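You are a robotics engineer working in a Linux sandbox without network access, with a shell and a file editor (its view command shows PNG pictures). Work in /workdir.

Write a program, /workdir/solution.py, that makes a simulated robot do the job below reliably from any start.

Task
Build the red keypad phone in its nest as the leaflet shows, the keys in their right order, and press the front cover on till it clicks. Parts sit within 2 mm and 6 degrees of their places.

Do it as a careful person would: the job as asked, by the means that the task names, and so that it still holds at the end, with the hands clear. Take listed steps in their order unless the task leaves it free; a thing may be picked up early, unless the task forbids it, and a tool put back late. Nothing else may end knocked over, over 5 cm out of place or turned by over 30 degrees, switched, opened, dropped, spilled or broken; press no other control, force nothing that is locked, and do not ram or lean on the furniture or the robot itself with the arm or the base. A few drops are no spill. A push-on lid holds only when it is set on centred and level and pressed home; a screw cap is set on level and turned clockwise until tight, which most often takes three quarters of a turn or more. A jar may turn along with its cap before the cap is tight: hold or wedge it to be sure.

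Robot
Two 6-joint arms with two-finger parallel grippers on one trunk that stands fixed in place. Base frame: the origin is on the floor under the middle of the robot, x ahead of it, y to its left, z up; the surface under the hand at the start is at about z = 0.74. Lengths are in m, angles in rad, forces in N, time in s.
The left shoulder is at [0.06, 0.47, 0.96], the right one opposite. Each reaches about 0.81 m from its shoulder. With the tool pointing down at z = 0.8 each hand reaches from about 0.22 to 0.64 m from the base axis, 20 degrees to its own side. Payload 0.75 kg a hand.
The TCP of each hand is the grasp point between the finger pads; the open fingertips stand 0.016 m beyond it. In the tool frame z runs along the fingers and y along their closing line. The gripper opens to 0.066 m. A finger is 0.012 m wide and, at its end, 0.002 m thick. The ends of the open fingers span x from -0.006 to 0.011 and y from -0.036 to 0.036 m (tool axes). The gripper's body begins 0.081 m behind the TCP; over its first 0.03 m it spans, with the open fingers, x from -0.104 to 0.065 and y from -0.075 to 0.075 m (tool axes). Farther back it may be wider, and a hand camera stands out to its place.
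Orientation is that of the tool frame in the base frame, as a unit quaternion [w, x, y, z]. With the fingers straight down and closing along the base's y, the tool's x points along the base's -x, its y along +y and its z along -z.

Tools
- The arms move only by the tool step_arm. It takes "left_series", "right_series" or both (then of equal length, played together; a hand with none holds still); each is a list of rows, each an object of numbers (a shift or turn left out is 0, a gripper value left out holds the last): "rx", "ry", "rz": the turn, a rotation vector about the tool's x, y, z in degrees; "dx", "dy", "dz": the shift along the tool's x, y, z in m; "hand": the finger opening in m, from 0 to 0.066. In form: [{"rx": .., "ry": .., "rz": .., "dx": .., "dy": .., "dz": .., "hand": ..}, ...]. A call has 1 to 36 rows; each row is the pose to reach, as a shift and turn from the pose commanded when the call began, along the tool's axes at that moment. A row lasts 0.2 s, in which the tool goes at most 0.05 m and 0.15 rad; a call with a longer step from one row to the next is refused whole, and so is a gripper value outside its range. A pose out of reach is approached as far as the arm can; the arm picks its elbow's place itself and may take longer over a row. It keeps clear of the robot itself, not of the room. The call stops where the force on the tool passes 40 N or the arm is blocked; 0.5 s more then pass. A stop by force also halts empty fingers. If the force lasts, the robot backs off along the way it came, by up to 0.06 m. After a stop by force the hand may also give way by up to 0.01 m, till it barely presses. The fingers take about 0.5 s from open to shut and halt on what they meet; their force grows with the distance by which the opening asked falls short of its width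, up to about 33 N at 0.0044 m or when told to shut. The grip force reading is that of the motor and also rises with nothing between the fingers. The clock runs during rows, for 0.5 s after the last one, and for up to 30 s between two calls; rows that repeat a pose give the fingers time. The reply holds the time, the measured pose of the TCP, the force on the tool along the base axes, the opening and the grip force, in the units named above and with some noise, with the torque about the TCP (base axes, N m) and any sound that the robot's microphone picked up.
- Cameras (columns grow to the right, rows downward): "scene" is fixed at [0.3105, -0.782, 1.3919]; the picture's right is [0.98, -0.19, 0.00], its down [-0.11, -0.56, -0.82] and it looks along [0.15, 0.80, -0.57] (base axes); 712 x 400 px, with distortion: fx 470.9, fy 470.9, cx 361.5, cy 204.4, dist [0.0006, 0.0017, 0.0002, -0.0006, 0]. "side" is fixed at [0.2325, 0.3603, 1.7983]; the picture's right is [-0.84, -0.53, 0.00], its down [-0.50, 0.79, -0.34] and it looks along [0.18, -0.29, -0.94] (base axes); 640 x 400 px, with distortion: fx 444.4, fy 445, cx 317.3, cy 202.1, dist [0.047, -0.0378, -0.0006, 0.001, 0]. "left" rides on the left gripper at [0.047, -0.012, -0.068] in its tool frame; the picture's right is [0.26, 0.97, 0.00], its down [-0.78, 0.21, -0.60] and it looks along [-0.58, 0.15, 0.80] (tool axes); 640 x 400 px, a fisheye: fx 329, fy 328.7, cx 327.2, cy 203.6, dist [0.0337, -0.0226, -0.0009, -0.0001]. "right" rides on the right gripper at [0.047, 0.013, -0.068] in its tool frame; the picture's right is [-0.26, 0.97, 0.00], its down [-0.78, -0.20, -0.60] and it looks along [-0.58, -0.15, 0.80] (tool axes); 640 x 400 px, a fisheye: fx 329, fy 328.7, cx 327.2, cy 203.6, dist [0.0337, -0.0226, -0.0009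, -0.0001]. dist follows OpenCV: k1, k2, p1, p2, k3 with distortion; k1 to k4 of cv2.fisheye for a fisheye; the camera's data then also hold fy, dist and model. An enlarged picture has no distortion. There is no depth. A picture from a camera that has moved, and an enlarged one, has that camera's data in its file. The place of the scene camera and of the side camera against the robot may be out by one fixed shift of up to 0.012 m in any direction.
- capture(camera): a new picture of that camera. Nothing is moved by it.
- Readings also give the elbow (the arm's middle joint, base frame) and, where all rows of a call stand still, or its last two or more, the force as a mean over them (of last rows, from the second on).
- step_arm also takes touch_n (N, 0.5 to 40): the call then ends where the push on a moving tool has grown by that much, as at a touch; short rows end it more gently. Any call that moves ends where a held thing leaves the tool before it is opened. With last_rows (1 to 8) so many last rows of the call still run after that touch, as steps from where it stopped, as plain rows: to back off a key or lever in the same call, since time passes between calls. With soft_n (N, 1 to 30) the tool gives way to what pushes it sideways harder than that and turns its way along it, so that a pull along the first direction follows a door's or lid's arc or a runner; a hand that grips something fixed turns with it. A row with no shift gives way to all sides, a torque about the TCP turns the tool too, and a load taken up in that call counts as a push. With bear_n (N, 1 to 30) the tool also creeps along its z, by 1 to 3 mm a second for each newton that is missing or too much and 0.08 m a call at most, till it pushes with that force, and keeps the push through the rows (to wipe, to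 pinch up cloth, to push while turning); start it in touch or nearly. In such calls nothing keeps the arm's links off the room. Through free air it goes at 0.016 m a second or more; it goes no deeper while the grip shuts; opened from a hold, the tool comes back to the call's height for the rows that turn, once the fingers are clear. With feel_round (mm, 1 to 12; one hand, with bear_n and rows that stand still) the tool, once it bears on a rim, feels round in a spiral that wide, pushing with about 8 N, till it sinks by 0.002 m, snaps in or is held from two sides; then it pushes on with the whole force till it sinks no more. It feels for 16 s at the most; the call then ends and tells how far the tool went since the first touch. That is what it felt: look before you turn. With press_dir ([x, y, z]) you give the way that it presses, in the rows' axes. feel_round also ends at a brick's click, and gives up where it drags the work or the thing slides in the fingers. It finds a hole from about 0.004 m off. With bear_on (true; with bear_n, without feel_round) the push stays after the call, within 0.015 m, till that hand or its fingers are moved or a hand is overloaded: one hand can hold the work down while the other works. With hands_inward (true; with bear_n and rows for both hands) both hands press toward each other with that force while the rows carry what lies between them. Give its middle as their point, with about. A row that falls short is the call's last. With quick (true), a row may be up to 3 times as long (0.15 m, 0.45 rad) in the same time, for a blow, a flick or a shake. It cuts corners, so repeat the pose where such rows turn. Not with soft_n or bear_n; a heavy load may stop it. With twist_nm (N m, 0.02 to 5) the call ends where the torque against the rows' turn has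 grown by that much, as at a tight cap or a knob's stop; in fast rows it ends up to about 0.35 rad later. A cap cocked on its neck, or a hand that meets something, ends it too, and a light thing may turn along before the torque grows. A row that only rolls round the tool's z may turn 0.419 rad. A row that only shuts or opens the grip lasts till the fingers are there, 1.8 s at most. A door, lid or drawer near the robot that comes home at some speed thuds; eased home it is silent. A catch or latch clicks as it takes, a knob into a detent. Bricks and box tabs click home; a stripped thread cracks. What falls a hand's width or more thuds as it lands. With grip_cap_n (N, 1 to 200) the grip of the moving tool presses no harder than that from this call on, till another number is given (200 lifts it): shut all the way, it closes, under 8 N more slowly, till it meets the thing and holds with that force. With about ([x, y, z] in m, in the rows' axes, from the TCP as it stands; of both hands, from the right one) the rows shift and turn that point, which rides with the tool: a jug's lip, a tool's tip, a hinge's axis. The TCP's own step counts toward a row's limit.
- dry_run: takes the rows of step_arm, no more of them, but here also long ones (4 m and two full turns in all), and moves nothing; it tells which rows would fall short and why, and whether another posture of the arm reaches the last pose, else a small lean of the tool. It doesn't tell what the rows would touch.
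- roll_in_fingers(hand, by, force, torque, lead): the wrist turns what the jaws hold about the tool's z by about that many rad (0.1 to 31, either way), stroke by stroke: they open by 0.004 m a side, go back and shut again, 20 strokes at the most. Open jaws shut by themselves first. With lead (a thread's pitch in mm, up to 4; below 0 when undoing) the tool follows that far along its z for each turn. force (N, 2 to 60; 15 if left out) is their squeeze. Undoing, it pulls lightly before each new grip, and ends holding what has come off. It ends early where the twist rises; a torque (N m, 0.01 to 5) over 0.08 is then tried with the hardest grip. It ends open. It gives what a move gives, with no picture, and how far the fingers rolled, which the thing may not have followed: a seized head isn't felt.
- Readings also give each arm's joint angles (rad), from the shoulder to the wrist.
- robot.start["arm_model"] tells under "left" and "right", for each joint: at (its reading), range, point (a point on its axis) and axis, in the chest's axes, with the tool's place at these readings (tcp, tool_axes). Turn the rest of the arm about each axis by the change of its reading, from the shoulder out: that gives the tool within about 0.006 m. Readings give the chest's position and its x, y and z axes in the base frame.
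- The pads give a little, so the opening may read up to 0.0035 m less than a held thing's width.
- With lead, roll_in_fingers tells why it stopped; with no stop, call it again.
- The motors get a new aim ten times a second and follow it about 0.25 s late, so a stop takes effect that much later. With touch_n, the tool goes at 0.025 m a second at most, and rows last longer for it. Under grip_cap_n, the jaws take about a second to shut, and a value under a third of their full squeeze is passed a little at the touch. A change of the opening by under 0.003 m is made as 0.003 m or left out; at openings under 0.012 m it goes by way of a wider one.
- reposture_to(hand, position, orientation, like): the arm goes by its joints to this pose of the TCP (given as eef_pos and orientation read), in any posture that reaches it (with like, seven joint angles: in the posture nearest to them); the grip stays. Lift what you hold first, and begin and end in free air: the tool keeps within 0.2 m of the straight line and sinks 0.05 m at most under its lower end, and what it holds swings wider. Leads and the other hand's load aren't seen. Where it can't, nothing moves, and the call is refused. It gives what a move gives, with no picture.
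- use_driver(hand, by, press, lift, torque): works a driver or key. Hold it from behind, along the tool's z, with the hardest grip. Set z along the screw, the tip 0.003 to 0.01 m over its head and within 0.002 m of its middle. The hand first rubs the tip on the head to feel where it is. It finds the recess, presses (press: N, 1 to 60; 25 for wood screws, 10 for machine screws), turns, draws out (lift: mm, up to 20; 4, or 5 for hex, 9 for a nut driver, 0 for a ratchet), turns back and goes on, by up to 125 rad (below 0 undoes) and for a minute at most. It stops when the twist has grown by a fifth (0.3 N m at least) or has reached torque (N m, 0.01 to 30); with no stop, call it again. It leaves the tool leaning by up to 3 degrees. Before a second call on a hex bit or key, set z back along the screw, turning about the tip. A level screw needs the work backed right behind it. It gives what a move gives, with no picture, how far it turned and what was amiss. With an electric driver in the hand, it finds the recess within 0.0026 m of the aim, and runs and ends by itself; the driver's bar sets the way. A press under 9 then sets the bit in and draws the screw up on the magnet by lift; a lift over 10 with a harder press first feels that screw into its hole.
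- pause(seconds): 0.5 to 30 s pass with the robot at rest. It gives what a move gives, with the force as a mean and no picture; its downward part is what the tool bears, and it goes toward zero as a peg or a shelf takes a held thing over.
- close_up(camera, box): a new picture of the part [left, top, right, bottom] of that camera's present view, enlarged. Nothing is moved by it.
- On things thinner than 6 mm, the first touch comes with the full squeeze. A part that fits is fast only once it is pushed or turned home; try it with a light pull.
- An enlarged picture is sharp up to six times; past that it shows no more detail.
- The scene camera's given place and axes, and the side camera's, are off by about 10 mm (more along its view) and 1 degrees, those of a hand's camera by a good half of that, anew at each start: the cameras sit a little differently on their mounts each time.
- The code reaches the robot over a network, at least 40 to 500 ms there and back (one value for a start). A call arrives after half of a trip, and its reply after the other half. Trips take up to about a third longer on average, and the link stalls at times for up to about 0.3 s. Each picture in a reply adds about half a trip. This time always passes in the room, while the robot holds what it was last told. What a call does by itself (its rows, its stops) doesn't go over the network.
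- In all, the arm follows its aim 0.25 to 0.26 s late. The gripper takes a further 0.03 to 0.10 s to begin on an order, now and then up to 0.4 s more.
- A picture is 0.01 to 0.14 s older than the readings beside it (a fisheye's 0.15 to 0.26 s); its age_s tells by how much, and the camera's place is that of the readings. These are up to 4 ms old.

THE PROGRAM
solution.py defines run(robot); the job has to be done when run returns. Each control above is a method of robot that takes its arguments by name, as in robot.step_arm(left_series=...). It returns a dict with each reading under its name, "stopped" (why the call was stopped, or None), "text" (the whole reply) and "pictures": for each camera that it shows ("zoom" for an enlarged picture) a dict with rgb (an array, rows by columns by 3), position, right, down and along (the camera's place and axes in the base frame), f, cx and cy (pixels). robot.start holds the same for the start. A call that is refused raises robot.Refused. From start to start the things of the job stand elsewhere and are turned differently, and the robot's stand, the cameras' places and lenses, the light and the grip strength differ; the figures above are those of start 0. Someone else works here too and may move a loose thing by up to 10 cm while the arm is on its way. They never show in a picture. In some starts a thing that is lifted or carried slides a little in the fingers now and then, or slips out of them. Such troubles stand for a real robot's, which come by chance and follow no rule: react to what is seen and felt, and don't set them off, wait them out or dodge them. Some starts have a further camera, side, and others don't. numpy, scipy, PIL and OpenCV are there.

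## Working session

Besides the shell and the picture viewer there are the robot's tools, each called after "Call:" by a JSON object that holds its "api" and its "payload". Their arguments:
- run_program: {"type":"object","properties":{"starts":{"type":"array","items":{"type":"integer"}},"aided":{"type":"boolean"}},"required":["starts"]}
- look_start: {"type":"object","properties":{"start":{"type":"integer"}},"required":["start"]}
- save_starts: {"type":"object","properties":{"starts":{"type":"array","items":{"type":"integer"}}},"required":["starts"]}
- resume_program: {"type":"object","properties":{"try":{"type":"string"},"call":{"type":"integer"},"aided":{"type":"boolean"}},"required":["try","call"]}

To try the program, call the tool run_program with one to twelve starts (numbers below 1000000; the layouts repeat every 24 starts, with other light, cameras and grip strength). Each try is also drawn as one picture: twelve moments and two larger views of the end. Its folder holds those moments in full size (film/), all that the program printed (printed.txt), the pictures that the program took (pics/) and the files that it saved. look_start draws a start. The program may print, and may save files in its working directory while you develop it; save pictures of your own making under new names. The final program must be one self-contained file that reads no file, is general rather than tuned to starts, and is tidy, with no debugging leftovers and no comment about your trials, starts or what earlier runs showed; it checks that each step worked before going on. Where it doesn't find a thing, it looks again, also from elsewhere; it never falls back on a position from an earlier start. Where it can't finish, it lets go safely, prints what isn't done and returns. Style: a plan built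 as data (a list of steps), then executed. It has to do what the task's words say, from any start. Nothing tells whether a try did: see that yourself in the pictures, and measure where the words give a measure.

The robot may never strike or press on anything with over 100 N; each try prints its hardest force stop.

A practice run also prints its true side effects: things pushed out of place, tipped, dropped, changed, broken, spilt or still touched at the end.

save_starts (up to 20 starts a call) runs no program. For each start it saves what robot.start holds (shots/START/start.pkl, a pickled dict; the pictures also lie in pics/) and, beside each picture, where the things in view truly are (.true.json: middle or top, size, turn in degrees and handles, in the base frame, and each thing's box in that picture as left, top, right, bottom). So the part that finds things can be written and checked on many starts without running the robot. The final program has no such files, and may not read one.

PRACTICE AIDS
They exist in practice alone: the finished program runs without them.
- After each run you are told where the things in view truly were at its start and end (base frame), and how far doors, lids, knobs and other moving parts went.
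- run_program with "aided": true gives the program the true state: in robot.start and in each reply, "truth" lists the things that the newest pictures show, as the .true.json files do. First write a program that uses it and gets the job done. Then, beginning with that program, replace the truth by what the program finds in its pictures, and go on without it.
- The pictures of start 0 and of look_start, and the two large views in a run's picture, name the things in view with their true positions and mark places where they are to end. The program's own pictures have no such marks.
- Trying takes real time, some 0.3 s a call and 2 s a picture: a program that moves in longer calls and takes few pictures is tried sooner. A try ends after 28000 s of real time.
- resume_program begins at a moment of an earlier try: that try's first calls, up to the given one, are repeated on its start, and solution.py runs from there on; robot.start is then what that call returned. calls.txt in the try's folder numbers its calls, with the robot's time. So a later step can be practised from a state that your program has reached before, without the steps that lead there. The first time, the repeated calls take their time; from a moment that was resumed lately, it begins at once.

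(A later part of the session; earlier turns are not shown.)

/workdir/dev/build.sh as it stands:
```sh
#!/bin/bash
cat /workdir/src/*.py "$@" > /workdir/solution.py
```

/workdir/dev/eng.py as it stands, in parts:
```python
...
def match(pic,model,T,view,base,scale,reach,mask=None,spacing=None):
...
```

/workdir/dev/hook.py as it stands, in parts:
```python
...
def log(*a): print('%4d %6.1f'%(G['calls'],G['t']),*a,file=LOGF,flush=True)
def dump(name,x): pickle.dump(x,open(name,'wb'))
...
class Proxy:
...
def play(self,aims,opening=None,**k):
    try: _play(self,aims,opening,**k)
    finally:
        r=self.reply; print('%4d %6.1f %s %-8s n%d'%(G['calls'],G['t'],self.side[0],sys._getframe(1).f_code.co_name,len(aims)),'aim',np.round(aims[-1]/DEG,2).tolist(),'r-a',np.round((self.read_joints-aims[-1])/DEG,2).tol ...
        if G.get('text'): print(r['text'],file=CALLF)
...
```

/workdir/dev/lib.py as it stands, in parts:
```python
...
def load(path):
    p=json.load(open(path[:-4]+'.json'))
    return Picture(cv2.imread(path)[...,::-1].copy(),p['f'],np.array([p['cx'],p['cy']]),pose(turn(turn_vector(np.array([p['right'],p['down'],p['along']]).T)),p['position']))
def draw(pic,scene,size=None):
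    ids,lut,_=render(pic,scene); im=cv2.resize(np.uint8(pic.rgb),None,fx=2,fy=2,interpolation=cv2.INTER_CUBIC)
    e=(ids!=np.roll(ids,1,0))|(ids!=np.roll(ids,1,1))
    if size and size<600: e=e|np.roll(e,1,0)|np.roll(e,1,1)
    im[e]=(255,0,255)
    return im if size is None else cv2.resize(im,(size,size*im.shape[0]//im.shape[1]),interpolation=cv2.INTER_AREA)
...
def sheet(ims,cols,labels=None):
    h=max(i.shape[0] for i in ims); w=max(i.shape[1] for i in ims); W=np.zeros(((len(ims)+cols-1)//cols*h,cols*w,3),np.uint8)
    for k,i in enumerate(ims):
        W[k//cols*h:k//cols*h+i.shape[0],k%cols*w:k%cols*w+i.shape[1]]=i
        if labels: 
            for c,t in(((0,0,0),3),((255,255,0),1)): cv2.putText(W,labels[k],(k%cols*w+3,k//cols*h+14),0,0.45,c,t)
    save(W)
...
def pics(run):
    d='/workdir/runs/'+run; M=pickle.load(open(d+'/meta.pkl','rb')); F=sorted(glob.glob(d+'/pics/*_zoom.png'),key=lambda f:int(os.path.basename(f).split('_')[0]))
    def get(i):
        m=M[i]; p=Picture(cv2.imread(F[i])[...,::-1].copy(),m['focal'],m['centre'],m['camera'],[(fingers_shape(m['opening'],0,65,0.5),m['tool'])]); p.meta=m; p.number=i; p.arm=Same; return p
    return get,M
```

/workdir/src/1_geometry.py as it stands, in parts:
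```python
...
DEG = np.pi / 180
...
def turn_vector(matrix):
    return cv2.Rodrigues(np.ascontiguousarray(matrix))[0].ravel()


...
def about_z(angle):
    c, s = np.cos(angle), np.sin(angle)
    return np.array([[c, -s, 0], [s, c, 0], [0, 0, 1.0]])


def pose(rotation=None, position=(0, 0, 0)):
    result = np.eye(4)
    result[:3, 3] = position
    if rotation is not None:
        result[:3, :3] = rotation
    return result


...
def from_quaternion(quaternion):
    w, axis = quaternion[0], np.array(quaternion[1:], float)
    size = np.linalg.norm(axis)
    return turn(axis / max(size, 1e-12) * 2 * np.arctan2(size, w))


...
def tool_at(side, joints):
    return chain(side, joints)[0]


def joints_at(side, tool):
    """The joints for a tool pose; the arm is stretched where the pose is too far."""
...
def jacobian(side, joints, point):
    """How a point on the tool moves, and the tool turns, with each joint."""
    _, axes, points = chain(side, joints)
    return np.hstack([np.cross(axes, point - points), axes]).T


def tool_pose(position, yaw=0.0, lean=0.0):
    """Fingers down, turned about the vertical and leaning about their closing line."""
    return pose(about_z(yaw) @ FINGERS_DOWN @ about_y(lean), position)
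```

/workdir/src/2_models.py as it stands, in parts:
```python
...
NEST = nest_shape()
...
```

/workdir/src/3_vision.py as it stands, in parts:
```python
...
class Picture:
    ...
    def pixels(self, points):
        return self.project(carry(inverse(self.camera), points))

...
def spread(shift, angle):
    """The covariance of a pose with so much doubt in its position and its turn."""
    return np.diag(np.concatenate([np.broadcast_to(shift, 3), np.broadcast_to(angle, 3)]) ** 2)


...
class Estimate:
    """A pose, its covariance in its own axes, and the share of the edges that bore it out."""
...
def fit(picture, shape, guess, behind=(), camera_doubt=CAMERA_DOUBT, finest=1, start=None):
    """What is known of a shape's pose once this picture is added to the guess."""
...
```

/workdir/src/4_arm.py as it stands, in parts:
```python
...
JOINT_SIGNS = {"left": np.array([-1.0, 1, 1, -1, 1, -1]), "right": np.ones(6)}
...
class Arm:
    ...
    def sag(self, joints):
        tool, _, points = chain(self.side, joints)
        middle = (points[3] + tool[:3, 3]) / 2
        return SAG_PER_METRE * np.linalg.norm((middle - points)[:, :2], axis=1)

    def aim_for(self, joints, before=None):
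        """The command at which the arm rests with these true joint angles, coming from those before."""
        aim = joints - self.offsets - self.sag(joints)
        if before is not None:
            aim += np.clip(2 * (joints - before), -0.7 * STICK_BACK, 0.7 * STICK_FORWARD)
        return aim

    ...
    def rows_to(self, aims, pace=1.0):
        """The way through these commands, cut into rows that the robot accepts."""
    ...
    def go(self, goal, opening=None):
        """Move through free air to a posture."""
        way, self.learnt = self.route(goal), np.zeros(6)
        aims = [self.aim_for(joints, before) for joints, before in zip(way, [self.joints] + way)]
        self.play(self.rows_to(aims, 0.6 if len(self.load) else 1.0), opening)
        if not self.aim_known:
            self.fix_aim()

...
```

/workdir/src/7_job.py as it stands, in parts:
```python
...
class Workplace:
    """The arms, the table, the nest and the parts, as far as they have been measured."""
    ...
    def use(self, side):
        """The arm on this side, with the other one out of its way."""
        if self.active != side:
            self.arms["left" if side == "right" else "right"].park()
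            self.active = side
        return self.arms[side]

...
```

```bash
cd /workdir/dev && export OMP_NUM_THREADS=1 OPENBLAS_NUM_THREADS=1 && cat > t.py <<'EOF'
from lib import *
import re,ast
L=open('../runs/019_start0/calls.log').read().split('\n'); R=[]
for l in L:
    m=re.match(r'\s*(\d+)\s+([\d.]+) (\w) (\w+)\s+n(\d+) aim (\[.*?\])',l)
    if m: R.append(dict(n=int(m[1]),t=float(m[2]),side=m[3],by=m[4],aim=np.array(ast.literal_eval(m[6]))*DEG))
    elif ':' in l and R:
        k,v=l.split(':',1)
        try: R[-1][k]=np.array(ast.literal_eval(v.strip()))
        except Exception: pass
for r in R:
    if r['side']!='l' or not(160<r['n']<200 or 240<r['n']<256): continue
    q=np.delete(r['left_joint angles'],2)*JOINT_SIGNS['left']; T=pose(from_quaternion(r['left_orientation']),r['left_eef_pos']); qi=joints_at('left',T)
    J=jacobian('left',q,T[:3,3]); tau=J.T@np.r_[r['left_force'],r['left_torque']]
    print(r['n'],r['by'][:3],'q-a',np.round((q-r['aim'])/DEG,2),'q-qi',np.round((q-qi)/DEG,2),'tau',np.round(tau,2))
EOF
python t.py
```

```text
163 sli q-a [ 0.21  0.28  0.04 -0.12  0.19  0.4 ] q-qi [ 0.03  0.06 -0.08  0.08  0.03  0.07] tau [ 0.13 -1.54 -1.39  0.06 -0.22 -0.02]
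164 set q-a [0.07 0.32 0.95 0.05 0.01 0.14] q-qi [-0.02  0.18 -0.15  0.11  0.17 -0.01] tau [ 0.2   0.22  1.95 -0.06  1.42 -0.02]
165 sli q-a [ 0.02  0.11  0.93 -0.03 -0.11  0.29] q-qi [ 0.04  0.17 -0.15  0.13  0.07  0.05] tau [-0.09  0.28  2.01 -0.13  1.44 -0.01]
166 set q-a [-0.11  0.11  0.79 -0.01 -0.46  0.17] q-qi [-0.04  0.08 -0.08  0.13 -0.06 -0.1 ] tau [ 0.13 -0.63  0.55  0.1   0.64  0.04]
167 set q-a [-0.04  0.01  0.67  0.12 -0.52  0.03] q-qi [-0.01  0.13 -0.19  0.03  0.06  0.04] tau [ 0.05 -1.38 -1.01  0.03 -0.14  0.01]
168 set q-a [-0.01  0.03  0.84  0.21 -0.63 -0.07] q-qi [-0.    0.09 -0.07  0.08 -0.12  0.01] tau [ 0.36 -0.61  1.1  -0.02  0.94 -0.06]
169 set q-a [-0.02  0.33  0.54  0.24 -0.03 -0.13] q-qi [ 0.    0.07  0.01  0.07 -0.08 -0.02] tau [-0.1   0.59  2.9  -0.19  1.76 -0.01]
170 set q-a [-0.01  1.27  0.26  0.12  0.08  0.05] q-qi [ 0.03  0.13 -0.11 -0.01  0.12  0.03] tau [0.11 0.42 0.61 0.06 0.12 0.02]
171 set q-a [-0.09  1.26  0.34  0.12  0.14  0.08] q-qi [ 0.01  0.05  0.06  0.04 -0.09 -0.04] tau [-0.32  1.28  2.24 -0.18  0.94  0.05]
172 gri q-a [-0.09  1.26  0.23 -0.11  0.26  0.25] q-qi [ 0.02  0.18 -0.16 -0.08  0.14  0.09] tau [-0.61  0.9   2.08 -0.25  0.99  0.02]
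173 sli q-a [-0.    2.99 -0.    0.1   0.23 -0.22] q-qi [ 0.03  0.05 -0.14 -0.04 -0.09  0.05] tau [ 0.14  2.01  1.31  0.03 -0.02  0.01]
176 go q-a [ 0.    1.25 -1.03 -0.03  1.12  0.22] q-qi [ 0.07  0.06 -0.13 -0.06 -0.02  0.03] tau [-0.09  1.58  2.95 -0.22  2.62 -0.02]
177 sli q-a [-0.11  0.37  0.27  0.13 -0.41  0.2 ] q-qi [-0.05  0.14 -0.21 -0.02  0.01  0.02] tau [-0.19 -2.01 -1.77  0.03 -0.8  -0.01]
182 set q-a [0.08 0.88 0.12 0.02 0.24 0.13] q-qi [-0.01  0.09 -0.11  0.07 -0.   -0.  ] tau [ 0.41  2.49  4.42 -0.09  3.57  0.01]
183 set q-a [-0.01  2.3  -0.25 -0.03  0.05  0.17] q-qi [-0.01  0.08  0.08 -0.02 -0.15 -0.07] tau [ 0.    0.09 -0.8   0.05 -1.02 -0.01]
184 set q-a [-0.    2.4  -0.24 -0.01  0.15  0.26] q-qi [-0.01  0.21 -0.14 -0.03  0.05 -0.04] tau [-0.5  -1.36 -3.05 -0.   -2.74  0.01]
185 set q-a [-0.    2.37 -0.34 -0.    0.11  0.31] q-qi [ 0.03  0.05 -0.07 -0.12 -0.06  0.13] tau [-0.69 -0.95 -2.55 -0.07 -2.39  0.03]
186 set q-a [-0.05  2.38 -0.44  0.06  0.14  0.26] q-qi [ 0.01  0.06 -0.08 -0.03 -0.14  0.08] tau [-0.23 -1.32 -2.73  0.13 -2.4   0.02]
187 sli q-a [-0.08  0.33  0.75  0.01 -0.31  0.13] q-qi [ 0.01  0.01  0.1  -0.1  -0.26  0.08] tau [-0.26 -1.46 -0.5  -0.09  0.29  0.02]
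188 set q-a [-0.05  0.91  0.47  0.15  0.21 -0.04] q-qi [-0.    0.29 -0.42  0.03  0.24  0.04] tau [ 0.18  2.06  4.62 -0.05  3.97  0.03]
189 set q-a [-0.05  0.81  0.4   0.17  0.17 -0.1 ] q-qi [-0.    0.29 -0.42  0.03  0.24  0.04] tau [ 0.33 -0.32  1.66  0.02  2.08 -0.01]
190 set q-a [-0.06  0.77  0.49  0.19 -0.04 -0.18] q-qi [-0.01  0.24 -0.36  0.03  0.11  0.03] tau [-0.01 -5.36 -3.64  0.08 -1.09 -0.04]
191 set q-a [-0.05  0.55  0.74  0.33 -0.4  -0.35] q-qi [-0.01  0.08 -0.13  0.14 -0.14 -0.09] tau [-0.76 -7.19 -5.7   0.15 -2.38  0.02]
192 set q-a [-0.04  0.53  1.02  0.36 -0.53 -0.42] q-qi [ 0.02  0.16 -0.18  0.05  0.03 -0.01] tau [ 0.73 -4.71 -2.61  0.35 -0.41 -0.01]
193 set q-a [-0.08  0.49  1.11  0.42 -0.57 -0.53] q-qi [-0.    0.1  -0.13  0.14 -0.03 -0.08] tau [ 0.11  0.61  2.66 -0.01  2.54  0.1 ]
194 set q-a [-0.08  0.9   0.08  0.2   0.25 -0.32] q-qi [-0.01  0.22 -0.37 -0.05  0.06  0.  ] tau [ 0.77  2.14  4.26  0.04  3.6  -0.07]
195 set q-a [-0.07  1.3  -0.53  0.21  0.39 -0.16] q-qi [-0.01  0.25 -0.42 -0.05  0.08  0.11] tau [-0.21 -1.4  -1.37  0.01 -0.76 -0.08]
196 set q-a [-0.06  1.21 -0.44  0.23  0.47 -0.15] q-qi [-0.01  0.23 -0.31 -0.05  0.1   0.12] tau [ 0.27 -2.3  -1.92  0.23 -0.84 -0.03]
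197 set q-a [-0.05  1.25 -0.52  0.24  0.42 -0.15] q-qi [-0.01  0.21 -0.31 -0.05  0.01  0.12] tau [ 0.16 -3.05 -2.34  0.11 -0.88 -0.11]
198 set q-a [-0.05  1.41 -0.77  0.25  0.72 -0.14] q-qi [-0.    0.1   0.01 -0.04 -0.19  0.08] tau [ 0.6   2.42  4.61 -0.01  3.82 -0.06]
199 sli q-a [ 0.03  2.92 -0.19  0.28 -0.65 -0.39] q-qi [ 0.04  0.13 -0.14  0.06 -0.08  0.03] tau [ 0.71 -2.02 -5.33  0.46 -4.88 -0.06]
241 set q-a [ 0.02  3.2  -0.26  0.15 -0.03  0.07] q-qi [-0.01  0.2  -0.37  0.09  0.09  0.08] tau [-0.05 -2.34 -4.26  0.02 -4.12 -0.01]
242 set q-a [-0.17  2.91  0.43  0.07 -0.1  -0.08] q-qi [ 0.02 -0.07  0.34 -0.03 -0.31  0.14] tau [-0.37  2.77  2.25 -0.16  1.15 -0.03]
243 set q-a [-0.22  3.08  0.07  0.1  -0.43 -0.18] q-qi [-0.05  0.23 -0.26  0.13  0.05  0.09] tau [-0.33 -2.19 -4.15 -0.03 -4.04  0.01]
244 set q-a [-0.32  1.83 -0.66  0.08  0.27 -0.28] q-qi [-0.04  0.18 -0.14  0.09 -0.03  0.02] tau [ 0.44  1.9   3.25  0.03  3.13 -0.03]
245 set q-a [-0.27  2.99 -1.54 -0.04  0.59 -0.3 ] q-qi [-0.01  0.18 -0.05 -0.01 -0.11 -0.03] tau [-0.19 -1.35 -2.12  0.01 -2.05 -0.  ]
246 set q-a [-0.23  2.91 -1.64 -0.05  0.92 -0.28] q-qi [-0.03  0.01  0.06 -0.02 -0.11 -0.06] tau [-0.29 -0.66 -1.49 -0.11 -1.54 -0.01]
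247 set q-a [-0.19  2.91 -1.64 -0.05  0.9  -0.28] q-qi [-0.07  0.05 -0.01  0.07 -0.1  -0.1 ] tau [-0.4  -1.08 -2.11 -0.16 -2.13 -0.02]
248 set q-a [-0.02  2.91 -1.52 -0.1   1.   -0.26] q-qi [ 0.05  0.04  0.1   0.07 -0.09 -0.1 ] tau [-0.29 -1.32 -2.25 -0.09 -2.13 -0.02]
249 set q-a [-0.    2.91 -1.52 -0.13  0.89 -0.24] q-qi [ 0.05  0.13 -0.08  0.07 -0.11 -0.09] tau [-0.4  -0.65 -1.57 -0.16 -1.65 -0.04]
250 set q-a [ 0.02  2.91 -1.52 -0.17  0.89 -0.23] q-qi [ 0.05  0.13 -0.08  0.07 -0.11 -0.09] tau [-0.04 -0.46 -1.17 -0.04 -1.3   0.01]
251 set q-a [-0.07  2.91 -1.52 -0.08  0.89 -0.22] q-qi [-0.07  0.13 -0.08  0.18 -0.11 -0.09] tau [-0.06 -0.22 -0.87 -0.05 -1.04  0.02]
252 set q-a [-0.05  2.8  -1.24 -0.11  0.71  0.02] q-qi [-0.04  0.05 -0.04  0.1  -0.15  0.07] tau [ 0.01 -1.7  -3.02  0.04 -2.93 -0.01]
253 set q-a [-0.04  2.8  -1.24 -0.1   0.71  0.07] q-qi [-0.04  0.05 -0.04  0.1  -0.15  0.07] tau [-0.21 -1.74 -2.8  -0.08 -2.58 -0.05]
254 set q-a [-0.02  2.8  -0.95 -0.1   0.6   0.12] q-qi [-0.01  0.18 -0.27  0.01  0.03  0.14] tau [-0.29 -1.18 -2.31 -0.12 -2.33  0.01]
255 set q-a [-0.04  2.8  -0.95 -0.05  0.6   0.11] q-qi [-0.01  0.19 -0.26  0.01  0.02  0.14] tau [ 0.24  0.38 -0.13 -0.01 -0.43 -0.02]
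```

```bash
cd /workdir && cat > dev/x6.py <<'EOF'
def run(robot):
    robot=Proxy(robot); w=Workplace(robot); out=[]
    for side,sg in(('left',1),('right',-1)):
        a=w.use(side)
        for x,y,lean in((0.38,0.3,0),(0.45,0.15,15),(0.54,0.07,30),(0.54,0.07,15)):
            yaw=np.arctan2(y*sg-0.47*sg,x-0.06)
            q=joints_at(side,tool_pose([x,y*sg,0.84],yaw+np.pi,-lean*DEG))
            q2=joints_at(side,tool_pose([x,y*sg,0.84],yaw,lean*DEG)); q3=joints_at(side,tool_pose([x,y*sg,0.84],yaw,-lean*DEG))
            q=max((q2,q3),key=lambda q:q[2]); q[5]=1.0
            a.go(q); c=a.aim_for(q); d=np.array([2,3.5,2.5,2,2,2])*DEG
            for s in(np.array([1,1,-1,1,1,1]),np.array([1,1,1,1,-1,1]))[:1]:
                for k in(-1,1,-1,1):
                    goal=c+d*s*k*0.5 if k>0 else c+d*s*k
                    a.play(a.rows_to([goal],0.25)); out.append((side,q,s*k,a.read_joints-a.aim,a.sag(q)))
    dump('out.pkl',out)
EOF
dev/build.sh dev/hook.py dev/x6.py
```

```text
(no output)
```

Call:
{"api": "run_program", "payload": {"starts": [0,1,2,3,4,5], "aided": true}}

```text
start 0: the program ran to its end; ended at 79 s after 44 calls; force stops 0; side effects: none; picture: runs/020_start0/film.png
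truly, at the start (base frame, m): red back shell middle [0.371, 0.086, 0.746], turned 10.0 degrees; white battery middle [0.564, 0.243, 0.743], turned -117.0 degrees; ringer speaker middle [0.49, 0.282, 0.753], turned -90.0 degrees; keypad board middle [0.591, 0.426, 0.748], turned -82.0 degrees; small display middle [0.632, -0.037, 0.753], turned -75.0 degrees; earpiece middle [0.49, 0.382, 0.753], turned -90.0 degrees; key frame middle [0.439, -0.035, 0.741], turned -70.0 degrees; call key row middle [0.611, -0.109, 0.752], turned -104.0 degrees; key row one to three middle [0.407, -0.105, 0.743], turned -115.0 degrees; key row four to six middle [0.652, -0.168, 0.743], turned -87.0 degrees; key row seven to nine middle [0.467, -0.126, 0.754], turned -92.0 degrees; star key row middle [0.493, -0.11, 0.752], turned -86.0 degrees; red front cover middle [0.631, -0.313, 0.744], turned -146.0 degrees
truly, at the end (base frame, m): red back shell middle [0.371, 0.086, 0.746], turned 10.0 degrees; white battery middle [0.564, 0.243, 0.743], turned -117.0 degrees; ringer speaker middle [0.49, 0.282, 0.753], turned -90.0 degrees; keypad board middle [0.591, 0.426, 0.748], turned -82.0 degrees; small display middle [0.632, -0.037, 0.753], turned -75.0 degrees; earpiece middle [0.49, 0.382, 0.753], turned -90.0 degrees; key frame middle [0.439, -0.035, 0.741], turned -70.0 degrees; call key row middle [0.611, -0.109, 0.752], turned -104.0 degrees; key row one to three middle [0.407, -0.105, 0.743], turned -115.0 degrees; key row four to six middle [0.652, -0.168, 0.743], turned -87.0 degrees; key row seven to nine middle [0.467, -0.126, 0.754], turned -92.0 degrees; star key row middle [0.493, -0.11, 0.752], turned -86.0 degrees; red front cover middle [0.631, -0.313, 0.744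], turned -146.0 degrees; leaflet middle [0.792, 0.123, 0.873], turned -85.0 degrees

start 1: the program ran to its end; ended at 74 s after 44 calls; force stops 0; side effects: none; picture: runs/020_start1/film.png
truly, at the start (base frame, m): red back shell middle [0.552, 0.138, 0.746], turned -89.0 degrees; white battery middle [0.663, 0.219, 0.743], turned -66.0 degrees; ringer speaker middle [0.49, 0.232, 0.753], turned -90.0 degrees; vibration motor middle [0.49, 0.282, 0.753], turned -90.0 degrees; keypad board middle [0.601, 0.345, 0.752], turned -84.0 degrees; small display middle [0.662, -0.083, 0.749], turned -66.0 degrees; earpiece middle [0.49, 0.333, 0.753], turned -90.0 degrees; key frame middle [0.522, -0.08, 0.752], turned -102.0 degrees; call key row middle [0.59, -0.11, 0.743], turned -110.0 degrees; key row one to three middle [0.397, -0.059, 0.743], turned -123.0 degrees; key row four to six middle [0.61, -0.217, 0.743], turned -67.0 degrees; key row seven to nine middle [0.443, -0.147, 0.743], turned -126.0 degrees; star key row middle [0.565, -0.197, 0.751], turned -79.0 degrees; red front cover middle [0.651, -0.357, 0.744], turned -111.0 degrees
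truly, at the end (base frame, m): red back shell middle [0.552, 0.138, 0.746], turned -89.0 degrees; white battery middle [0.663, 0.219, 0.743], turned -66.0 degrees; ringer speaker middle [0.49, 0.232, 0.753], turned -90.0 degrees; keypad board middle [0.601, 0.345, 0.752], turned -84.0 degrees; small display middle [0.662, -0.083, 0.749], turned -66.0 degrees; key frame middle [0.522, -0.08, 0.752], turned -102.0 degrees; call key row middle [0.59, -0.11, 0.743], turned -110.0 degrees; key row one to three middle [0.397, -0.059, 0.743], turned -123.0 degrees; key row four to six middle [0.61, -0.217, 0.743], turned -67.0 degrees; key row seven to nine middle [0.443, -0.147, 0.743], turned -126.0 degrees; star key row middle [0.565, -0.197, 0.751], turned -79.0 degrees; red front cover middle [0.651, -0.357, 0.744], turned -111.0 degrees; leaflet middle [0.819, 0.027, 0.873], turned -90.0 degrees

start 2: the program ran to its end; ended at 74 s after 44 calls; force stops 0; side effects: none; picture: runs/020_start2/film.png
truly, at the start (base frame, m): red back shell middle [0.353, 0.219, 0.746], turned -13.0 degrees; white battery middle [0.547, 0.154, 0.743], turned -126.0 degrees; ringer speaker middle [0.49, 0.232, 0.753], turned -90.0 degrees; vibration motor middle [0.49, 0.282, 0.753], turned -90.0 degrees; keypad board middle [0.697, 0.319, 0.747], turned -83.0 degrees; small display middle [0.627, -0.07, 0.751], turned -91.0 degrees; earpiece middle [0.491, 0.337, 0.753], turned -88.0 degrees; key frame middle [0.537, -0.108, 0.75], turned -92.0 degrees; call key row middle [0.701, -0.149, 0.743], turned -89.0 degrees; key row one to three middle [0.393, -0.069, 0.743], turned -121.0 degrees; key row four to six middle [0.557, -0.252, 0.743], turned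 -108.0 degrees; key row seven to nine middle [0.672, -0.1, 0.743], turned -81.0 degrees; star key row middle [0.416, -0.169, 0.743], turned -80.0 degrees; red front cover middle [0.632, -0.3, 0.744], turned 166.0 degrees
truly, at the end (base frame, m): red back shell middle [0.353, 0.219, 0.746], turned -13.0 degrees; white battery middle [0.547, 0.154, 0.743], turned -126.0 degrees; ringer speaker middle [0.49, 0.232, 0.753], turned -90.0 degrees; vibration motor middle [0.49, 0.282, 0.753], turned -90.0 degrees; keypad board middle [0.697, 0.319, 0.747], turned -83.0 degrees; small display middle [0.627, -0.07, 0.751], turned -91.0 degrees; earpiece middle [0.491, 0.337, 0.753], turned -88.0 degrees; key frame middle [0.537, -0.108, 0.75], turned -92.0 degrees; call key row middle [0.701, -0.149, 0.743], turned -89.0 degrees; key row one to three middle [0.393, -0.069, 0.743], turned -121.0 degrees; key row four to six middle [0.557, -0.252, 0.743], turned -108.0 degrees; key row seven to nine middle [0.672, -0.1, 0.743], turned -81.0 degrees; star key row middle [0.416, -0.169, 0.743], turned -80.0 degrees; red front cover middle [0.632, -0.3, 0.744], turned 166.0 degrees; leaflet middle [0.818, 0.046, 0.873], turned -90.0 degrees

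start 3: the program ran to its end; ended at 91 s after 44 calls; force stops 0; side effects: none; picture: runs/020_start3/film.png
truly, at the start (base frame, m): red back shell middle [0.388, 0.155, 0.746], turned 104.0 degrees; white battery middle [0.651, 0.26, 0.743], turned -79.0 degrees; ringer speaker middle [0.49, 0.232, 0.753], turned -90.0 degrees; vibration motor middle [0.49, 0.282, 0.753], turned -90.0 degrees; keypad board middle [0.661, 0.346, 0.75], turned -113.0 degrees; small display middle [0.616, -0.112, 0.749], turned -99.0 degrees; earpiece middle [0.49, 0.333, 0.753], turned -90.0 degrees; key frame middle [0.487, -0.098, 0.75], turned -70.0 degrees; call key row middle [0.581, -0.234, 0.743], turned -82.0 degrees; key row one to three middle [0.379, -0.082, 0.743], turned -121.0 degrees; key row four to six middle [0.614, -0.212, 0.743], turned -85.0 degrees; key row seven to nine middle [0.573, -0.159, 0.752], turned -85.0 degrees; star key row middle [0.44, -0.168, 0.743], turned -84.0 degrees; red front cover middle [0.713, -0.339, 0.744], turned -139.0 degrees
truly, at the end (base frame, m): red back shell middle [0.388, 0.155, 0.746], turned 104.0 degrees; white battery middle [0.651, 0.26, 0.743], turned -79.0 degrees; ringer speaker middle [0.49, 0.232, 0.753], turned -90.0 degrees; vibration motor middle [0.49, 0.282, 0.753], turned -90.0 degrees; keypad board middle [0.661, 0.346, 0.75], turned -113.0 degrees; small display middle [0.616, -0.112, 0.749], turned -99.0 degrees; earpiece middle [0.49, 0.333, 0.753], turned -90.0 degrees; key frame middle [0.487, -0.098, 0.75], turned -70.0 degrees; call key row middle [0.581, -0.234, 0.743], turned -82.0 degrees; key row one to three middle [0.379, -0.082, 0.743], turned -121.0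 degrees; key row four to six middle [0.614, -0.212, 0.743], turned -85.0 degrees; key row seven to nine middle [0.573, -0.159, 0.752], turned -85.0 degrees; star key row middle [0.44, -0.168, 0.743], turned -84.0 degrees; red front cover middle [0.713, -0.339, 0.744], turned -139.0 degrees; leaflet middle [0.775, -0.009, 0.873], turned -88.0 degrees

start 4: the program ran to its end; ended at 80 s after 44 calls; force stops 0; side effects: none; picture: runs/020_start4/film.png
truly, at the start (base frame, m): red back shell middle [0.597, 0.196, 0.746], turned 12.0 degrees; white battery middle [0.577, 0.325, 0.748], turned -101.0 degrees; ringer speaker middle [0.49, 0.282, 0.753], turned -90.0 degrees; keypad board middle [0.664, 0.41, 0.749], turned -72.0 degrees; small display middle [0.609, -0.034, 0.748], turned -90.0 degrees; key frame middle [0.472, -0.02, 0.747], turned -83.0 degrees; call key row middle [0.576, -0.186, 0.743], turned -63.0 degrees; key row one to three middle [0.403, -0.035, 0.743], turned -104.0 degrees; key row four to six middle [0.682, -0.133, 0.743], turned -102.0 degrees; key row seven to nine middle [0.604, -0.11, 0.752], turned -100.0 degrees; star key row middle [0.441, -0.15, 0.743], turned -117.0 degrees; red front cover middle [0.461, -0.256, 0.744], turned 50.0 degrees; jaw screw middle [0.42, -0.745, 0.755], turned -90.0 degrees; stubby screwdriver middle [0.33, -0.757, 0.756], turned -86.0 degrees; jaw screw middle [0.42, -0.781, 0.755], turned -90.0 degrees; blue holder jaw middle [0.525, -0.768, 0.748], turned 180.0 degrees
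truly, at the end (base frame, m): red back shell middle [0.597, 0.196, 0.746], turned 12.0 degrees; white battery middle [0.577, 0.325, 0.748], turned -101.0 degrees; ringer speaker middle [0.49, 0.282, 0.753], turned -90.0 degrees; keypad board middle [0.664, 0.41, 0.749], turned -72.0 degrees; small display middle [0.609, -0.034, 0.748], turned -90.0 degrees; key frame middle [0.472, -0.02, 0.747], turned -83.0 degrees; call key row middle [0.576, -0.186, 0.743], turned -63.0 degrees; key row one to three middle [0.403, -0.035, 0.743], turned -104.0 degrees; key row four to six middle [0.682, -0.133, 0.743], turned -102.0 degrees; key row seven to nine middle [0.604, -0.11, 0.752], turned -100.0 degrees; star key row middle [0.441, -0.15, 0.743], turned -117.0 degrees; red front cover middle [0.461, -0.256, 0.744], turned 50.0 degrees; leaflet middle [0.789, 0.13, 0.873], turned -85.0 degrees

start 5: the program ran to its end; ended at 83 s after 44 calls; force stops 0; side effects: none; picture: runs/020_start5/film.png
truly, at the start (base frame, m): red back shell middle [0.287, 0.192, 0.746], turned -33.0 degrees; white battery middle [0.631, 0.298, 0.743], turned -107.0 degrees; ringer speaker middle [0.49, 0.332, 0.753], turned -90.0 degrees; keypad board middle [0.614, 0.475, 0.749], turned -123.0 degrees; small display middle [0.61, 0.023, 0.748], turned -71.0 degrees; key frame middle [0.409, 0.033, 0.741], turned -121.0 degrees; call key row middle [0.593, -0.076, 0.754], turned -90.0 degrees; key row one to three middle [0.482, -0.072, 0.754], turned -89.0 degrees; key row four to six middle [0.67, -0.09, 0.744], turned -115.0 degrees; key row seven to nine middle [0.562, -0.063, 0.753], turned -91.0 degrees; star key row middle [0.436, -0.085, 0.743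], turned -104.0 degrees; red front cover middle [0.599, -0.201, 0.744], turned -38.0 degrees; jaw screw middle [0.42, -0.695, 0.755], turned -90.0 degrees; stubby screwdriver middle [0.33, -0.708, 0.756], turned -86.0 degrees; jaw screw middle [0.42, -0.731, 0.755], turned -90.0 degrees; blue holder jaw middle [0.525, -0.718, 0.748], turned 180.0 degrees
truly, at the end (base frame, m): red back shell middle [0.287, 0.192, 0.746], turned -33.0 degrees; white battery middle [0.631, 0.298, 0.743], turned -107.0 degrees; ringer speaker middle [0.49, 0.332, 0.753], turned -90.0 degrees; keypad board middle [0.614, 0.475, 0.749], turned -123.0 degrees; small display middle [0.61, 0.023, 0.748], turned -71.0 degrees; key frame middle [0.409, 0.033, 0.741], turned -121.0 degrees; call key row middle [0.593, -0.076, 0.754], turned -90.0 degrees; key row one to three middle [0.482, -0.072, 0.754], turned -89.0 degrees; key row four to six middle [0.67, -0.09, 0.744], turned -115.0 degrees; key row seven to nine middle [0.562, -0.063, 0.753], turned -91.0 degrees; star key row middle [0.436, -0.085, 0.743], turned -104.0 degrees; red front cover middle [0.599, -0.201, 0.744], turned -38.0 degrees; leaflet middle [0.796, 0.169, 0.873], turned -95.0 degrees
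```

```bash
cd /workdir/dev && export OMP_NUM_THREADS=1 OPENBLAS_NUM_THREADS=1 && cat > t.py <<'EOF'
from lib import *
for s in range(6):
    O=pickle.load(open('../runs/020_start%d/out.pkl'%s,'rb'))
    for side in('left','right'):
        o=[x for x in O if x[0]==side]; line=''
        E=np.array([x[3] for x in o]).reshape(4,4,6)/DEG; S=np.array([x[2] for x in o]).reshape(4,4,6)
        c=E.mean(1); b=-(E*S).mean(1); res=E-c[:,None]+b[:,None]*S
        if s==0: print('elbow',[round(x[1][2]/DEG) for x in o[::4]],'sag',np.array([x[4][1:3] for x in o[::4]]).T/DEG)
        print(s,side[0],'sh c',c[:,1],'b',b[:,1],'| el c',c[:,2],'b',b[:,2],'| rest c',c[:,[0,3,4,5]].mean(0),'b',b[:,[0,3,4,5]].mean(0),'sd',np.sqrt((res**2).mean((0,1))*2)[[0,1,2,4]])
EOF
python t.py
```

```text
elbow [116, 93, 70, 46] sag [[0.8  1.05 1.26 1.32]
 [0.18 0.22 0.26 0.26]]
0 l sh c [0.89 1.5  1.73 1.9 ] b [0.87 1.15 1.3  1.3 ] | el c [0.53 0.17 0.21 0.11] b [0.52 0.46 0.56 0.36] | rest c [ 0.05 -0.05  0.12  0.12] b [0.16 0.18 0.22 0.17] sd [0.09 0.09 0.22 0.24]
elbow [116, 93, 70, 46] sag [[0.8  1.05 1.26 1.32]
 [0.18 0.22 0.26 0.26]]
0 r sh c [0.78 1.27 1.6  1.78] b [0.97 1.2  1.22 1.47] | el c [0.5  0.53 0.37 0.25] b [0.36 0.53 0.41 0.59] | rest c [-0.03  0.04  0.02 -0.02] b [0.14 0.21 0.27 0.05] sd [0.12 0.07 0.17 0.16]
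1 l sh c [1.08 1.42 1.68 1.86] b [0.96 1.26 1.27 1.16] | el c [0.16 0.29 0.21 0.13] b [0.43 0.69 0.54 0.07] | rest c [-0.    0.02  0.21  0.02] b [0.14 0.25 0.16 0.15] sd [0.03 0.16 0.26 0.21]
1 r sh c [1.09 1.35 1.42 1.5 ] b [0.93 1.11 1.32 1.19] | el c [0.38 0.36 0.78 0.84] b [0.46 0.59 0.67 0.4 ] | rest c [ 0.    0.   -0.12  0.04] b [0.18 0.13 0.36 0.25] sd [0.11 0.11 0.21 0.26]
2 l sh c [1.18 1.48 1.69 1.67] b [1.09 1.26 1.45 1.48] | el c [0.27 0.24 0.41 0.55] b [0.56 0.54 0.57 0.6 ] | rest c [-0.06  0.12  0.   -0.11] b [0.16 0.18 0.27 0.23] sd [0.05 0.11 0.22 0.21]
2 r sh c [0.97 1.38 1.54 1.84] b [0.99 1.2  1.31 1.29] | el c [0.29 0.32 0.58 0.22] b [0.52 0.61 0.52 0.48] | rest c [ 0.02 -0.09  0.06  0.18] b [0.16 0.13 0.24 0.19] sd [0.06 0.04 0.08 0.1 ]
3 l sh c [1.01 1.27 1.75 1.83] b [1.05 1.25 1.37 1.05] | el c [0.31 0.44 0.21 0.19] b [ 0.55  0.61  0.7  -0.1 ] | rest c [-0.01  0.02  0.16 -0.06] b [0.2  0.02 0.22 0.29] sd [0.12 0.13 0.25 0.19]
3 r sh c [1.14 1.38 1.52 1.91] b [0.93 1.07 1.25 1.36] | el c [0.11 0.43 0.45 0.14] b [0.65 0.41 0.65 0.62] | rest c [-0.01 -0.01  0.09  0.01] b [0.13 0.14 0.29 0.25] sd [0.07 0.11 0.24 0.2 ]
4 l sh c [1.04 1.4  1.65 1.88] b [0.9  1.11 1.23 1.38] | el c [0.23 0.3  0.36 0.15] b [0.43 0.51 0.51 0.76] | rest c [ 0.01 -0.07  0.13  0.06] b [0.14 0.2  0.24 0.16] sd [0.08 0.13 0.28 0.27]
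4 r sh c [0.96 1.4  1.66 1.72] b [1.17 1.32 1.28 1.48] | el c [0.46 0.4  0.36 0.5 ] b [0.61 0.6  0.31 0.56] | rest c [-0.02  0.08 -0.02 -0.03] b [0.19 0.17 0.26 0.17] sd [0.05 0.11 0.17 0.17]
5 l sh c [1.07 1.47 1.56 1.8 ] b [0.99 1.1  1.48 1.31] | el c [0.23 0.18 0.52 0.22] b [0.43 0.57 0.75 0.56] | rest c [ 0.05 -0.02  0.12  0.08] b [0.11 0.12 0.3  0.11] sd [0.11 0.17 0.25 0.16]
5 r sh c [1.16 1.26 1.58 2.  ] b [1.   1.13 1.27 1.27] | el c [ 0.27  0.41  0.53 -0.27] b [0.54 0.51 0.55 0.39] | rest c [ 0.05 -0.01  0.12  0.08] b [0.16 0.2  0.26 0.1 ] sd [0.09 0.37 0.63 0.34]
```

```bash
cd /workdir/dev && export OMP_NUM_THREADS=1 OPENBLAS_NUM_THREADS=1 && cat > t.py <<'EOF'
from lib import *
np.set_printoptions(precision=2)
A=[];Rs=[];sides=[]
for s in range(6):
    O=pickle.load(open('../runs/020_start%d/out.pkl'%s,'rb'))
    for side,q,sk,e,sag in O:
        k=sk[0]; sg=sk*k; d=np.array([2,3.5,2.5,2,2,2])*DEG; aim=q-sag+d*sg*k*(0.5 if k>0 else 1)
        lev=sag[1]/DEG/2.2
        c=np.array([0,2.9*lev,0.33,0,0.09,0.03]); b=np.array([.16,.5+1.4*lev,.53,.16,.25,.18])
        A.append(aim); Rs.append(e/DEG-c+b*sk); sides.append(side)
A=np.array(A);Rs=np.array(Rs); R=Rs.reshape(6,32,6)
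print('sd',Rs.std(0)); print('same aim across starts: sd of mean',R.mean(0).std(0),'expected',Rs.std(0)/6**.5)
R2=Rs.reshape(-1,2,2,6); print('same aim repeated in a start: corr',[round(np.corrcoef(R2[:,0,:,j].ravel(),R2[:,1,:,j].ravel())[0,1],2) for j in range(6)])
print('other aim: corr',[round(np.corrcoef(R2[:,:,0,j].ravel(),R2[:,:,1,j].ravel())[0,1],2) for j in range(6)])
print(np.corrcoef(Rs.T))
C=[]
for a,r,s in zip(A,Rs,sides):
    T=tool_at(s,a); U=tool_at(s,a+r*DEG); W=about_z(a[0])
    w=lambda T:T[:3,3]-0.2*T[:3,2]
    C.append(np.r_[W.T@(U[:3,3]-T[:3,3])*1e3,W.T@(w(U)-w(T))*1e3,W.T@turn_vector(U[:3,:3]@T[:3,:3].T)/DEG])
C=np.array(C).reshape(12,4,4,9)
for k in range(4): print('posture',k,'joint sd',Rs.reshape(12,4,4,6)[:,k].reshape(-1,6).std(0),'tcp/wrist/rot sd',C[:,k].reshape(-1,9).std(0))
print(R[0,:16])
EOF
python t.py
```

```text
sd [0.09 0.18 0.31 0.19 0.24 0.27]
same aim across starts: sd of mean [0.04 0.09 0.16 0.07 0.11 0.15] expected [0.04 0.08 0.13 0.08 0.1  0.11]
same aim repeated in a start: corr [np.float64(0.15), np.float64(0.31), np.float64(0.22), np.float64(-0.01), np.float64(0.22), np.float64(-0.08)]
other aim: corr [np.float64(0.27), np.float64(0.26), np.float64(0.24), np.float64(-0.02), np.float64(0.15), np.float64(0.07)]
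[[ 1.    0.01 -0.04 -0.6   0.05  0.69]
 [ 0.01  1.   -0.83 -0.06  0.57 -0.01]
 [-0.04 -0.83  1.    0.11 -0.84 -0.03]
 [-0.6  -0.06  0.11  1.   -0.13 -0.74]
 [ 0.05  0.57 -0.84 -0.13  1.    0.07]
 [ 0.69 -0.01 -0.03 -0.74  0.07  1.  ]]
posture 0 joint sd [0.11 0.17 0.19 0.16 0.19 0.22] tcp/wrist/rot sd [0.7  0.59 0.81 0.84 0.67 0.8  0.12 0.13 0.14]
posture 1 joint sd [0.1  0.13 0.19 0.21 0.19 0.28] tcp/wrist/rot sd [0.57 0.65 0.68 0.67 0.78 0.65 0.12 0.12 0.13]
posture 2 joint sd [0.07 0.16 0.28 0.23 0.24 0.34] tcp/wrist/rot sd [0.65 0.55 0.91 0.72 0.66 0.88 0.13 0.12 0.17]
posture 3 joint sd [0.08 0.23 0.47 0.13 0.32 0.2 ] tcp/wrist/rot sd [0.62 0.71 0.95 0.72 0.79 0.89 0.12 0.12 0.16]
[[ 0.28 -0.24  0.09 -0.04 -0.1   0.36]
 [ 0.12 -0.13  0.18  0.18 -0.22 -0.13]
 [ 0.13 -0.36  0.33 -0.03 -0.22 -0.12]
 [ 0.08  0.09  0.21  0.08 -0.33 -0.1 ]
 [-0.15  0.06 -0.08  0.13  0.08 -0.34]
 [-0.    0.06 -0.23 -0.23  0.18  0.36]
 [-0.02  0.13 -0.11  0.16 -0.1   0.02]
 [ 0.02  0.22 -0.24 -0.23 -0.08  0.23]
 [ 0.02  0.02  0.05 -0.13 -0.05  0.17]
 [-0.01 -0.03  0.19  0.11 -0.22 -0.03]
 [ 0.02  0.1  -0.35 -0.2   0.27  0.37]
 [ 0.17  0.17 -0.37 -0.44  0.42  0.75]
 [ 0.1   0.13  0.17 -0.16 -0.16  0.16]
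 [ 0.12  0.19 -0.27 -0.15  0.19  0.07]
 [-0.03  0.12 -0.25  0.02  0.26 -0.04]
 [-0.06  0.2  -0.51  0.07  0.52 -0.34]]
```

```bash
cd /workdir && cat > dev/x6.py <<'EOF'
def run(robot):
    robot=Proxy(robot); w=Workplace(robot); out=[]; a=w.use('left')
    q=joints_at('left',tool_pose([0.5,0.1,0.86],np.arctan2(-0.37,0.44),25*DEG)); q2=joints_at('left',tool_pose([0.5,0.1,0.86],np.arctan2(-0.37,0.44),-25*DEG))
    q=max((q,q2),key=lambda q:q[2]); q[5]=0
    a.go(q); robot.pause(seconds=10); sg=1
    for s,n,m in((0.05,1,16),(0.2,1,16),(0.4,1,12),(0.9,1,12),(0.04,10,10),(0.15,6,10),(0.45,4,8)):
        sg=-sg; r=robot.step_arm(left_series=[dict(dy=sg*0.003),dict(dy=sg*0.006)]); r=robot.pause(seconds=1); P_=[r['left_eef_pos']]
        for i in range(m):
            r=robot.step_arm(left_series=[dict(dy=sg*s*1e-3*(k+1)) for k in range(n)]); P_.append(r['left_eef_pos'])
        d=np.diff(np.array(P_)@about_z(q[0]),axis=0)*1e3
        log(s,n,'\n tang',d[:,1]*sg,'\n rad ',d[:,0],'\n z   ',d[:,2])
EOF
dev/build.sh dev/hook.py dev/x6.py
```

```text
(no output)
```

Call:
{"api": "run_program", "payload": {"starts": [1], "aided": true}}

```text
start 1: the program ran to its end; ended at 132 s after 103 calls; force stops 0; side effects: none; picture: runs/021_start1/film.png
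truly, at the start (base frame, m): red back shell middle [0.552, 0.138, 0.746], turned -89.0 degrees; white battery middle [0.663, 0.219, 0.743], turned -66.0 degrees; ringer speaker middle [0.49, 0.232, 0.753], turned -90.0 degrees; vibration motor middle [0.49, 0.282, 0.753], turned -90.0 degrees; keypad board middle [0.601, 0.345, 0.752], turned -84.0 degrees; small display middle [0.662, -0.083, 0.749], turned -66.0 degrees; earpiece middle [0.49, 0.333, 0.753], turned -90.0 degrees; key frame middle [0.522, -0.08, 0.752], turned -102.0 degrees; call key row middle [0.59, -0.11, 0.743], turned -110.0 degrees; key row one to three middle [0.397, -0.059, 0.743], turned -123.0 degrees; key row four to six middle [0.61, -0.217, 0.743], turned -67.0 degrees; key row seven to nine middle [0.443, -0.147, 0.743], turned -126.0 degrees; star key row middle [0.565, -0.197, 0.751], turned -79.0 degrees; red front cover middle [0.651, -0.357, 0.744], turned -111.0 degrees
truly, at the end (base frame, m): red back shell middle [0.552, 0.138, 0.746], turned -89.0 degrees; white battery middle [0.663, 0.219, 0.743], turned -66.0 degrees; ringer speaker middle [0.49, 0.232, 0.753], turned -90.0 degrees; keypad board middle [0.601, 0.345, 0.752], turned -84.0 degrees; small display middle [0.662, -0.083, 0.749], turned -66.0 degrees; key frame middle [0.522, -0.08, 0.752], turned -102.0 degrees; call key row middle [0.59, -0.11, 0.743], turned -110.0 degrees; key row one to three middle [0.397, -0.059, 0.743], turned -123.0 degrees; key row four to six middle [0.61, -0.217, 0.743], turned -67.0 degrees; key row seven to nine middle [0.443, -0.147, 0.743], turned -126.0 degrees; star key row middle [0.565, -0.197, 0.751], turned -79.0 degrees; red front cover middle [0.651, -0.357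, 0.744], turned -111.0 degrees; leaflet middle [0.819, 0.027, 0.873], turned -90.0 degrees; stubby screwdriver middle [0.33, -0.807, 0.756], turned -86.0 degrees
```

```bash
cd /workdir && cat runs/021_start1/log.txt
```

```text
  23   33.0 0.05 1 
 tang [ 0.1 -0.1  0.3  0.1  0.1  0.1  0.7  0.1 -0.   0.1  0.3 -0.1  0.4  0.1 -0.   0.1] 
 rad  [ 0.1  0.  -0.   0.1 -0.1  0.1 -0.1 -0.1  0.  -0.1 -0.  -0.2 -0.  -0.   0.  -0.1] 
 z    [ 0.   0.  -0.1 -0.1  0.  -0.1 -0.2 -0.2 -0.1 -0.1 -0.1 -0.1 -0.1 -0.1 -0.1  0. ]
  41   47.6 0.2 1 
 tang [0.  0.1 0.6 0.1 0.1 0.4 0.2 0.1 0.1 0.6 0.  0.1 0.1 0.5 0.1 0. ] 
 rad  [ 0.   0.  -0.   0.1 -0.1  0.  -0.1 -0.1 -0.1  0.1  0.  -0.1  0.1 -0.   0.1 -0.1] 
 z    [-0.1 -0.1  0.1 -0.1  0.  -0.1 -0.5 -0.1 -0.1  0.  -0.1  0.   0.  -0.1  0.   0.2]
  55   59.2 0.4 1 
 tang [ 1.   0.6 -0.   0.1  1.1  0.2  0.3  0.3  0.1  0.2  0.6  0.8] 
 rad  [ 0.2 -0.1  0.  -0.3  0.1  0.1  0.1 -0.4  0.1  0.1  0.1  0.1] 
 z    [ 0.1 -0.1 -0.1 -0.1  0.2  0.   0.  -0.1  0.   0.   0.  -0.1]
  69   70.9 0.9 1 
 tang [0.4 0.9 0.7 1.7 0.7 0.9 0.4 0.6 1.6 0.8 1.3 1. ] 
 rad  [-0.   0.   0.1  0.   0.1 -0.2  0.  -0.1 -0.1 -0.   0.3 -0.4] 
 z    [-0.1  0.  -0.2  0.2 -0.1 -0.2  0.  -0.2  0.2  0.3 -0.4  0.1]
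  81   99.0 0.04 10 
 tang [0.8 0.9 0.2 0.3 0.3 0.3 0.5 0.2 0.1 0.3] 
 rad  [ 0.1  0.1  0.1  0.1 -0.3 -0.  -0.1 -0.1 -0.  -0. ] 
 z    [ 0.   0.1  0.1  0.1 -0.6 -0.1  0.2 -0.3  0.   0. ]
  93  119.0 0.15 6 
 tang [0.5 0.2 1.5 0.1 1.5 1.  0.1 2.3 0.6 0.8] 
 rad  [-0.  -0.3 -0.1 -0.1 -0.1 -0.1 -0.1 -0.  -0.1  0.3] 
 z    [ 0.   0.  -0.1 -0.1  0.4 -0.4 -0.1 -0.1  0.   0.1]
 103  132.4 0.45 4 
 tang [1.9 1.1 1.8 2.  1.9 1.5 1.4 2.2] 
 rad  [ 0.3 -0.  -0.  -0.2  0.3 -0.2  0.2 -0.1] 
 z    [ 0.   0.1 -0.2 -0.1 -0.2  0.   0.   0.1]
```

```bash
cd /workdir/dev && export OMP_NUM_THREADS=1 OPENBLAS_NUM_THREADS=1 && cat > t.py <<'EOF'
from lib import *
get,M=pics('018_start0'); S=pickle.load(open('../runs/018_start0/state_0.pkl','rb')); n=S['place']['nest']
ims=[]
for i in (20,21):
    p=get(i); p.hiding=(); e=fit(p,NEST,Estimate(n,spread(.004,.03))); print(e.score)
    a=draw(p,[(NEST,e.pose)]); b=draw(p,[]); c=p.pixels(n[:3,3]).astype(int)*2
    ims+=[(np.clip((b.astype(float)-120)*1.9,0,255) if i==20 else a)[max(c[1]-400,0):c[1]+400,max(c[0]-400,0):c[0]+400]]
sheet(ims,2)
EOF
python t.py
```

```text
0.46604709637683017
0.4588575563534703
```

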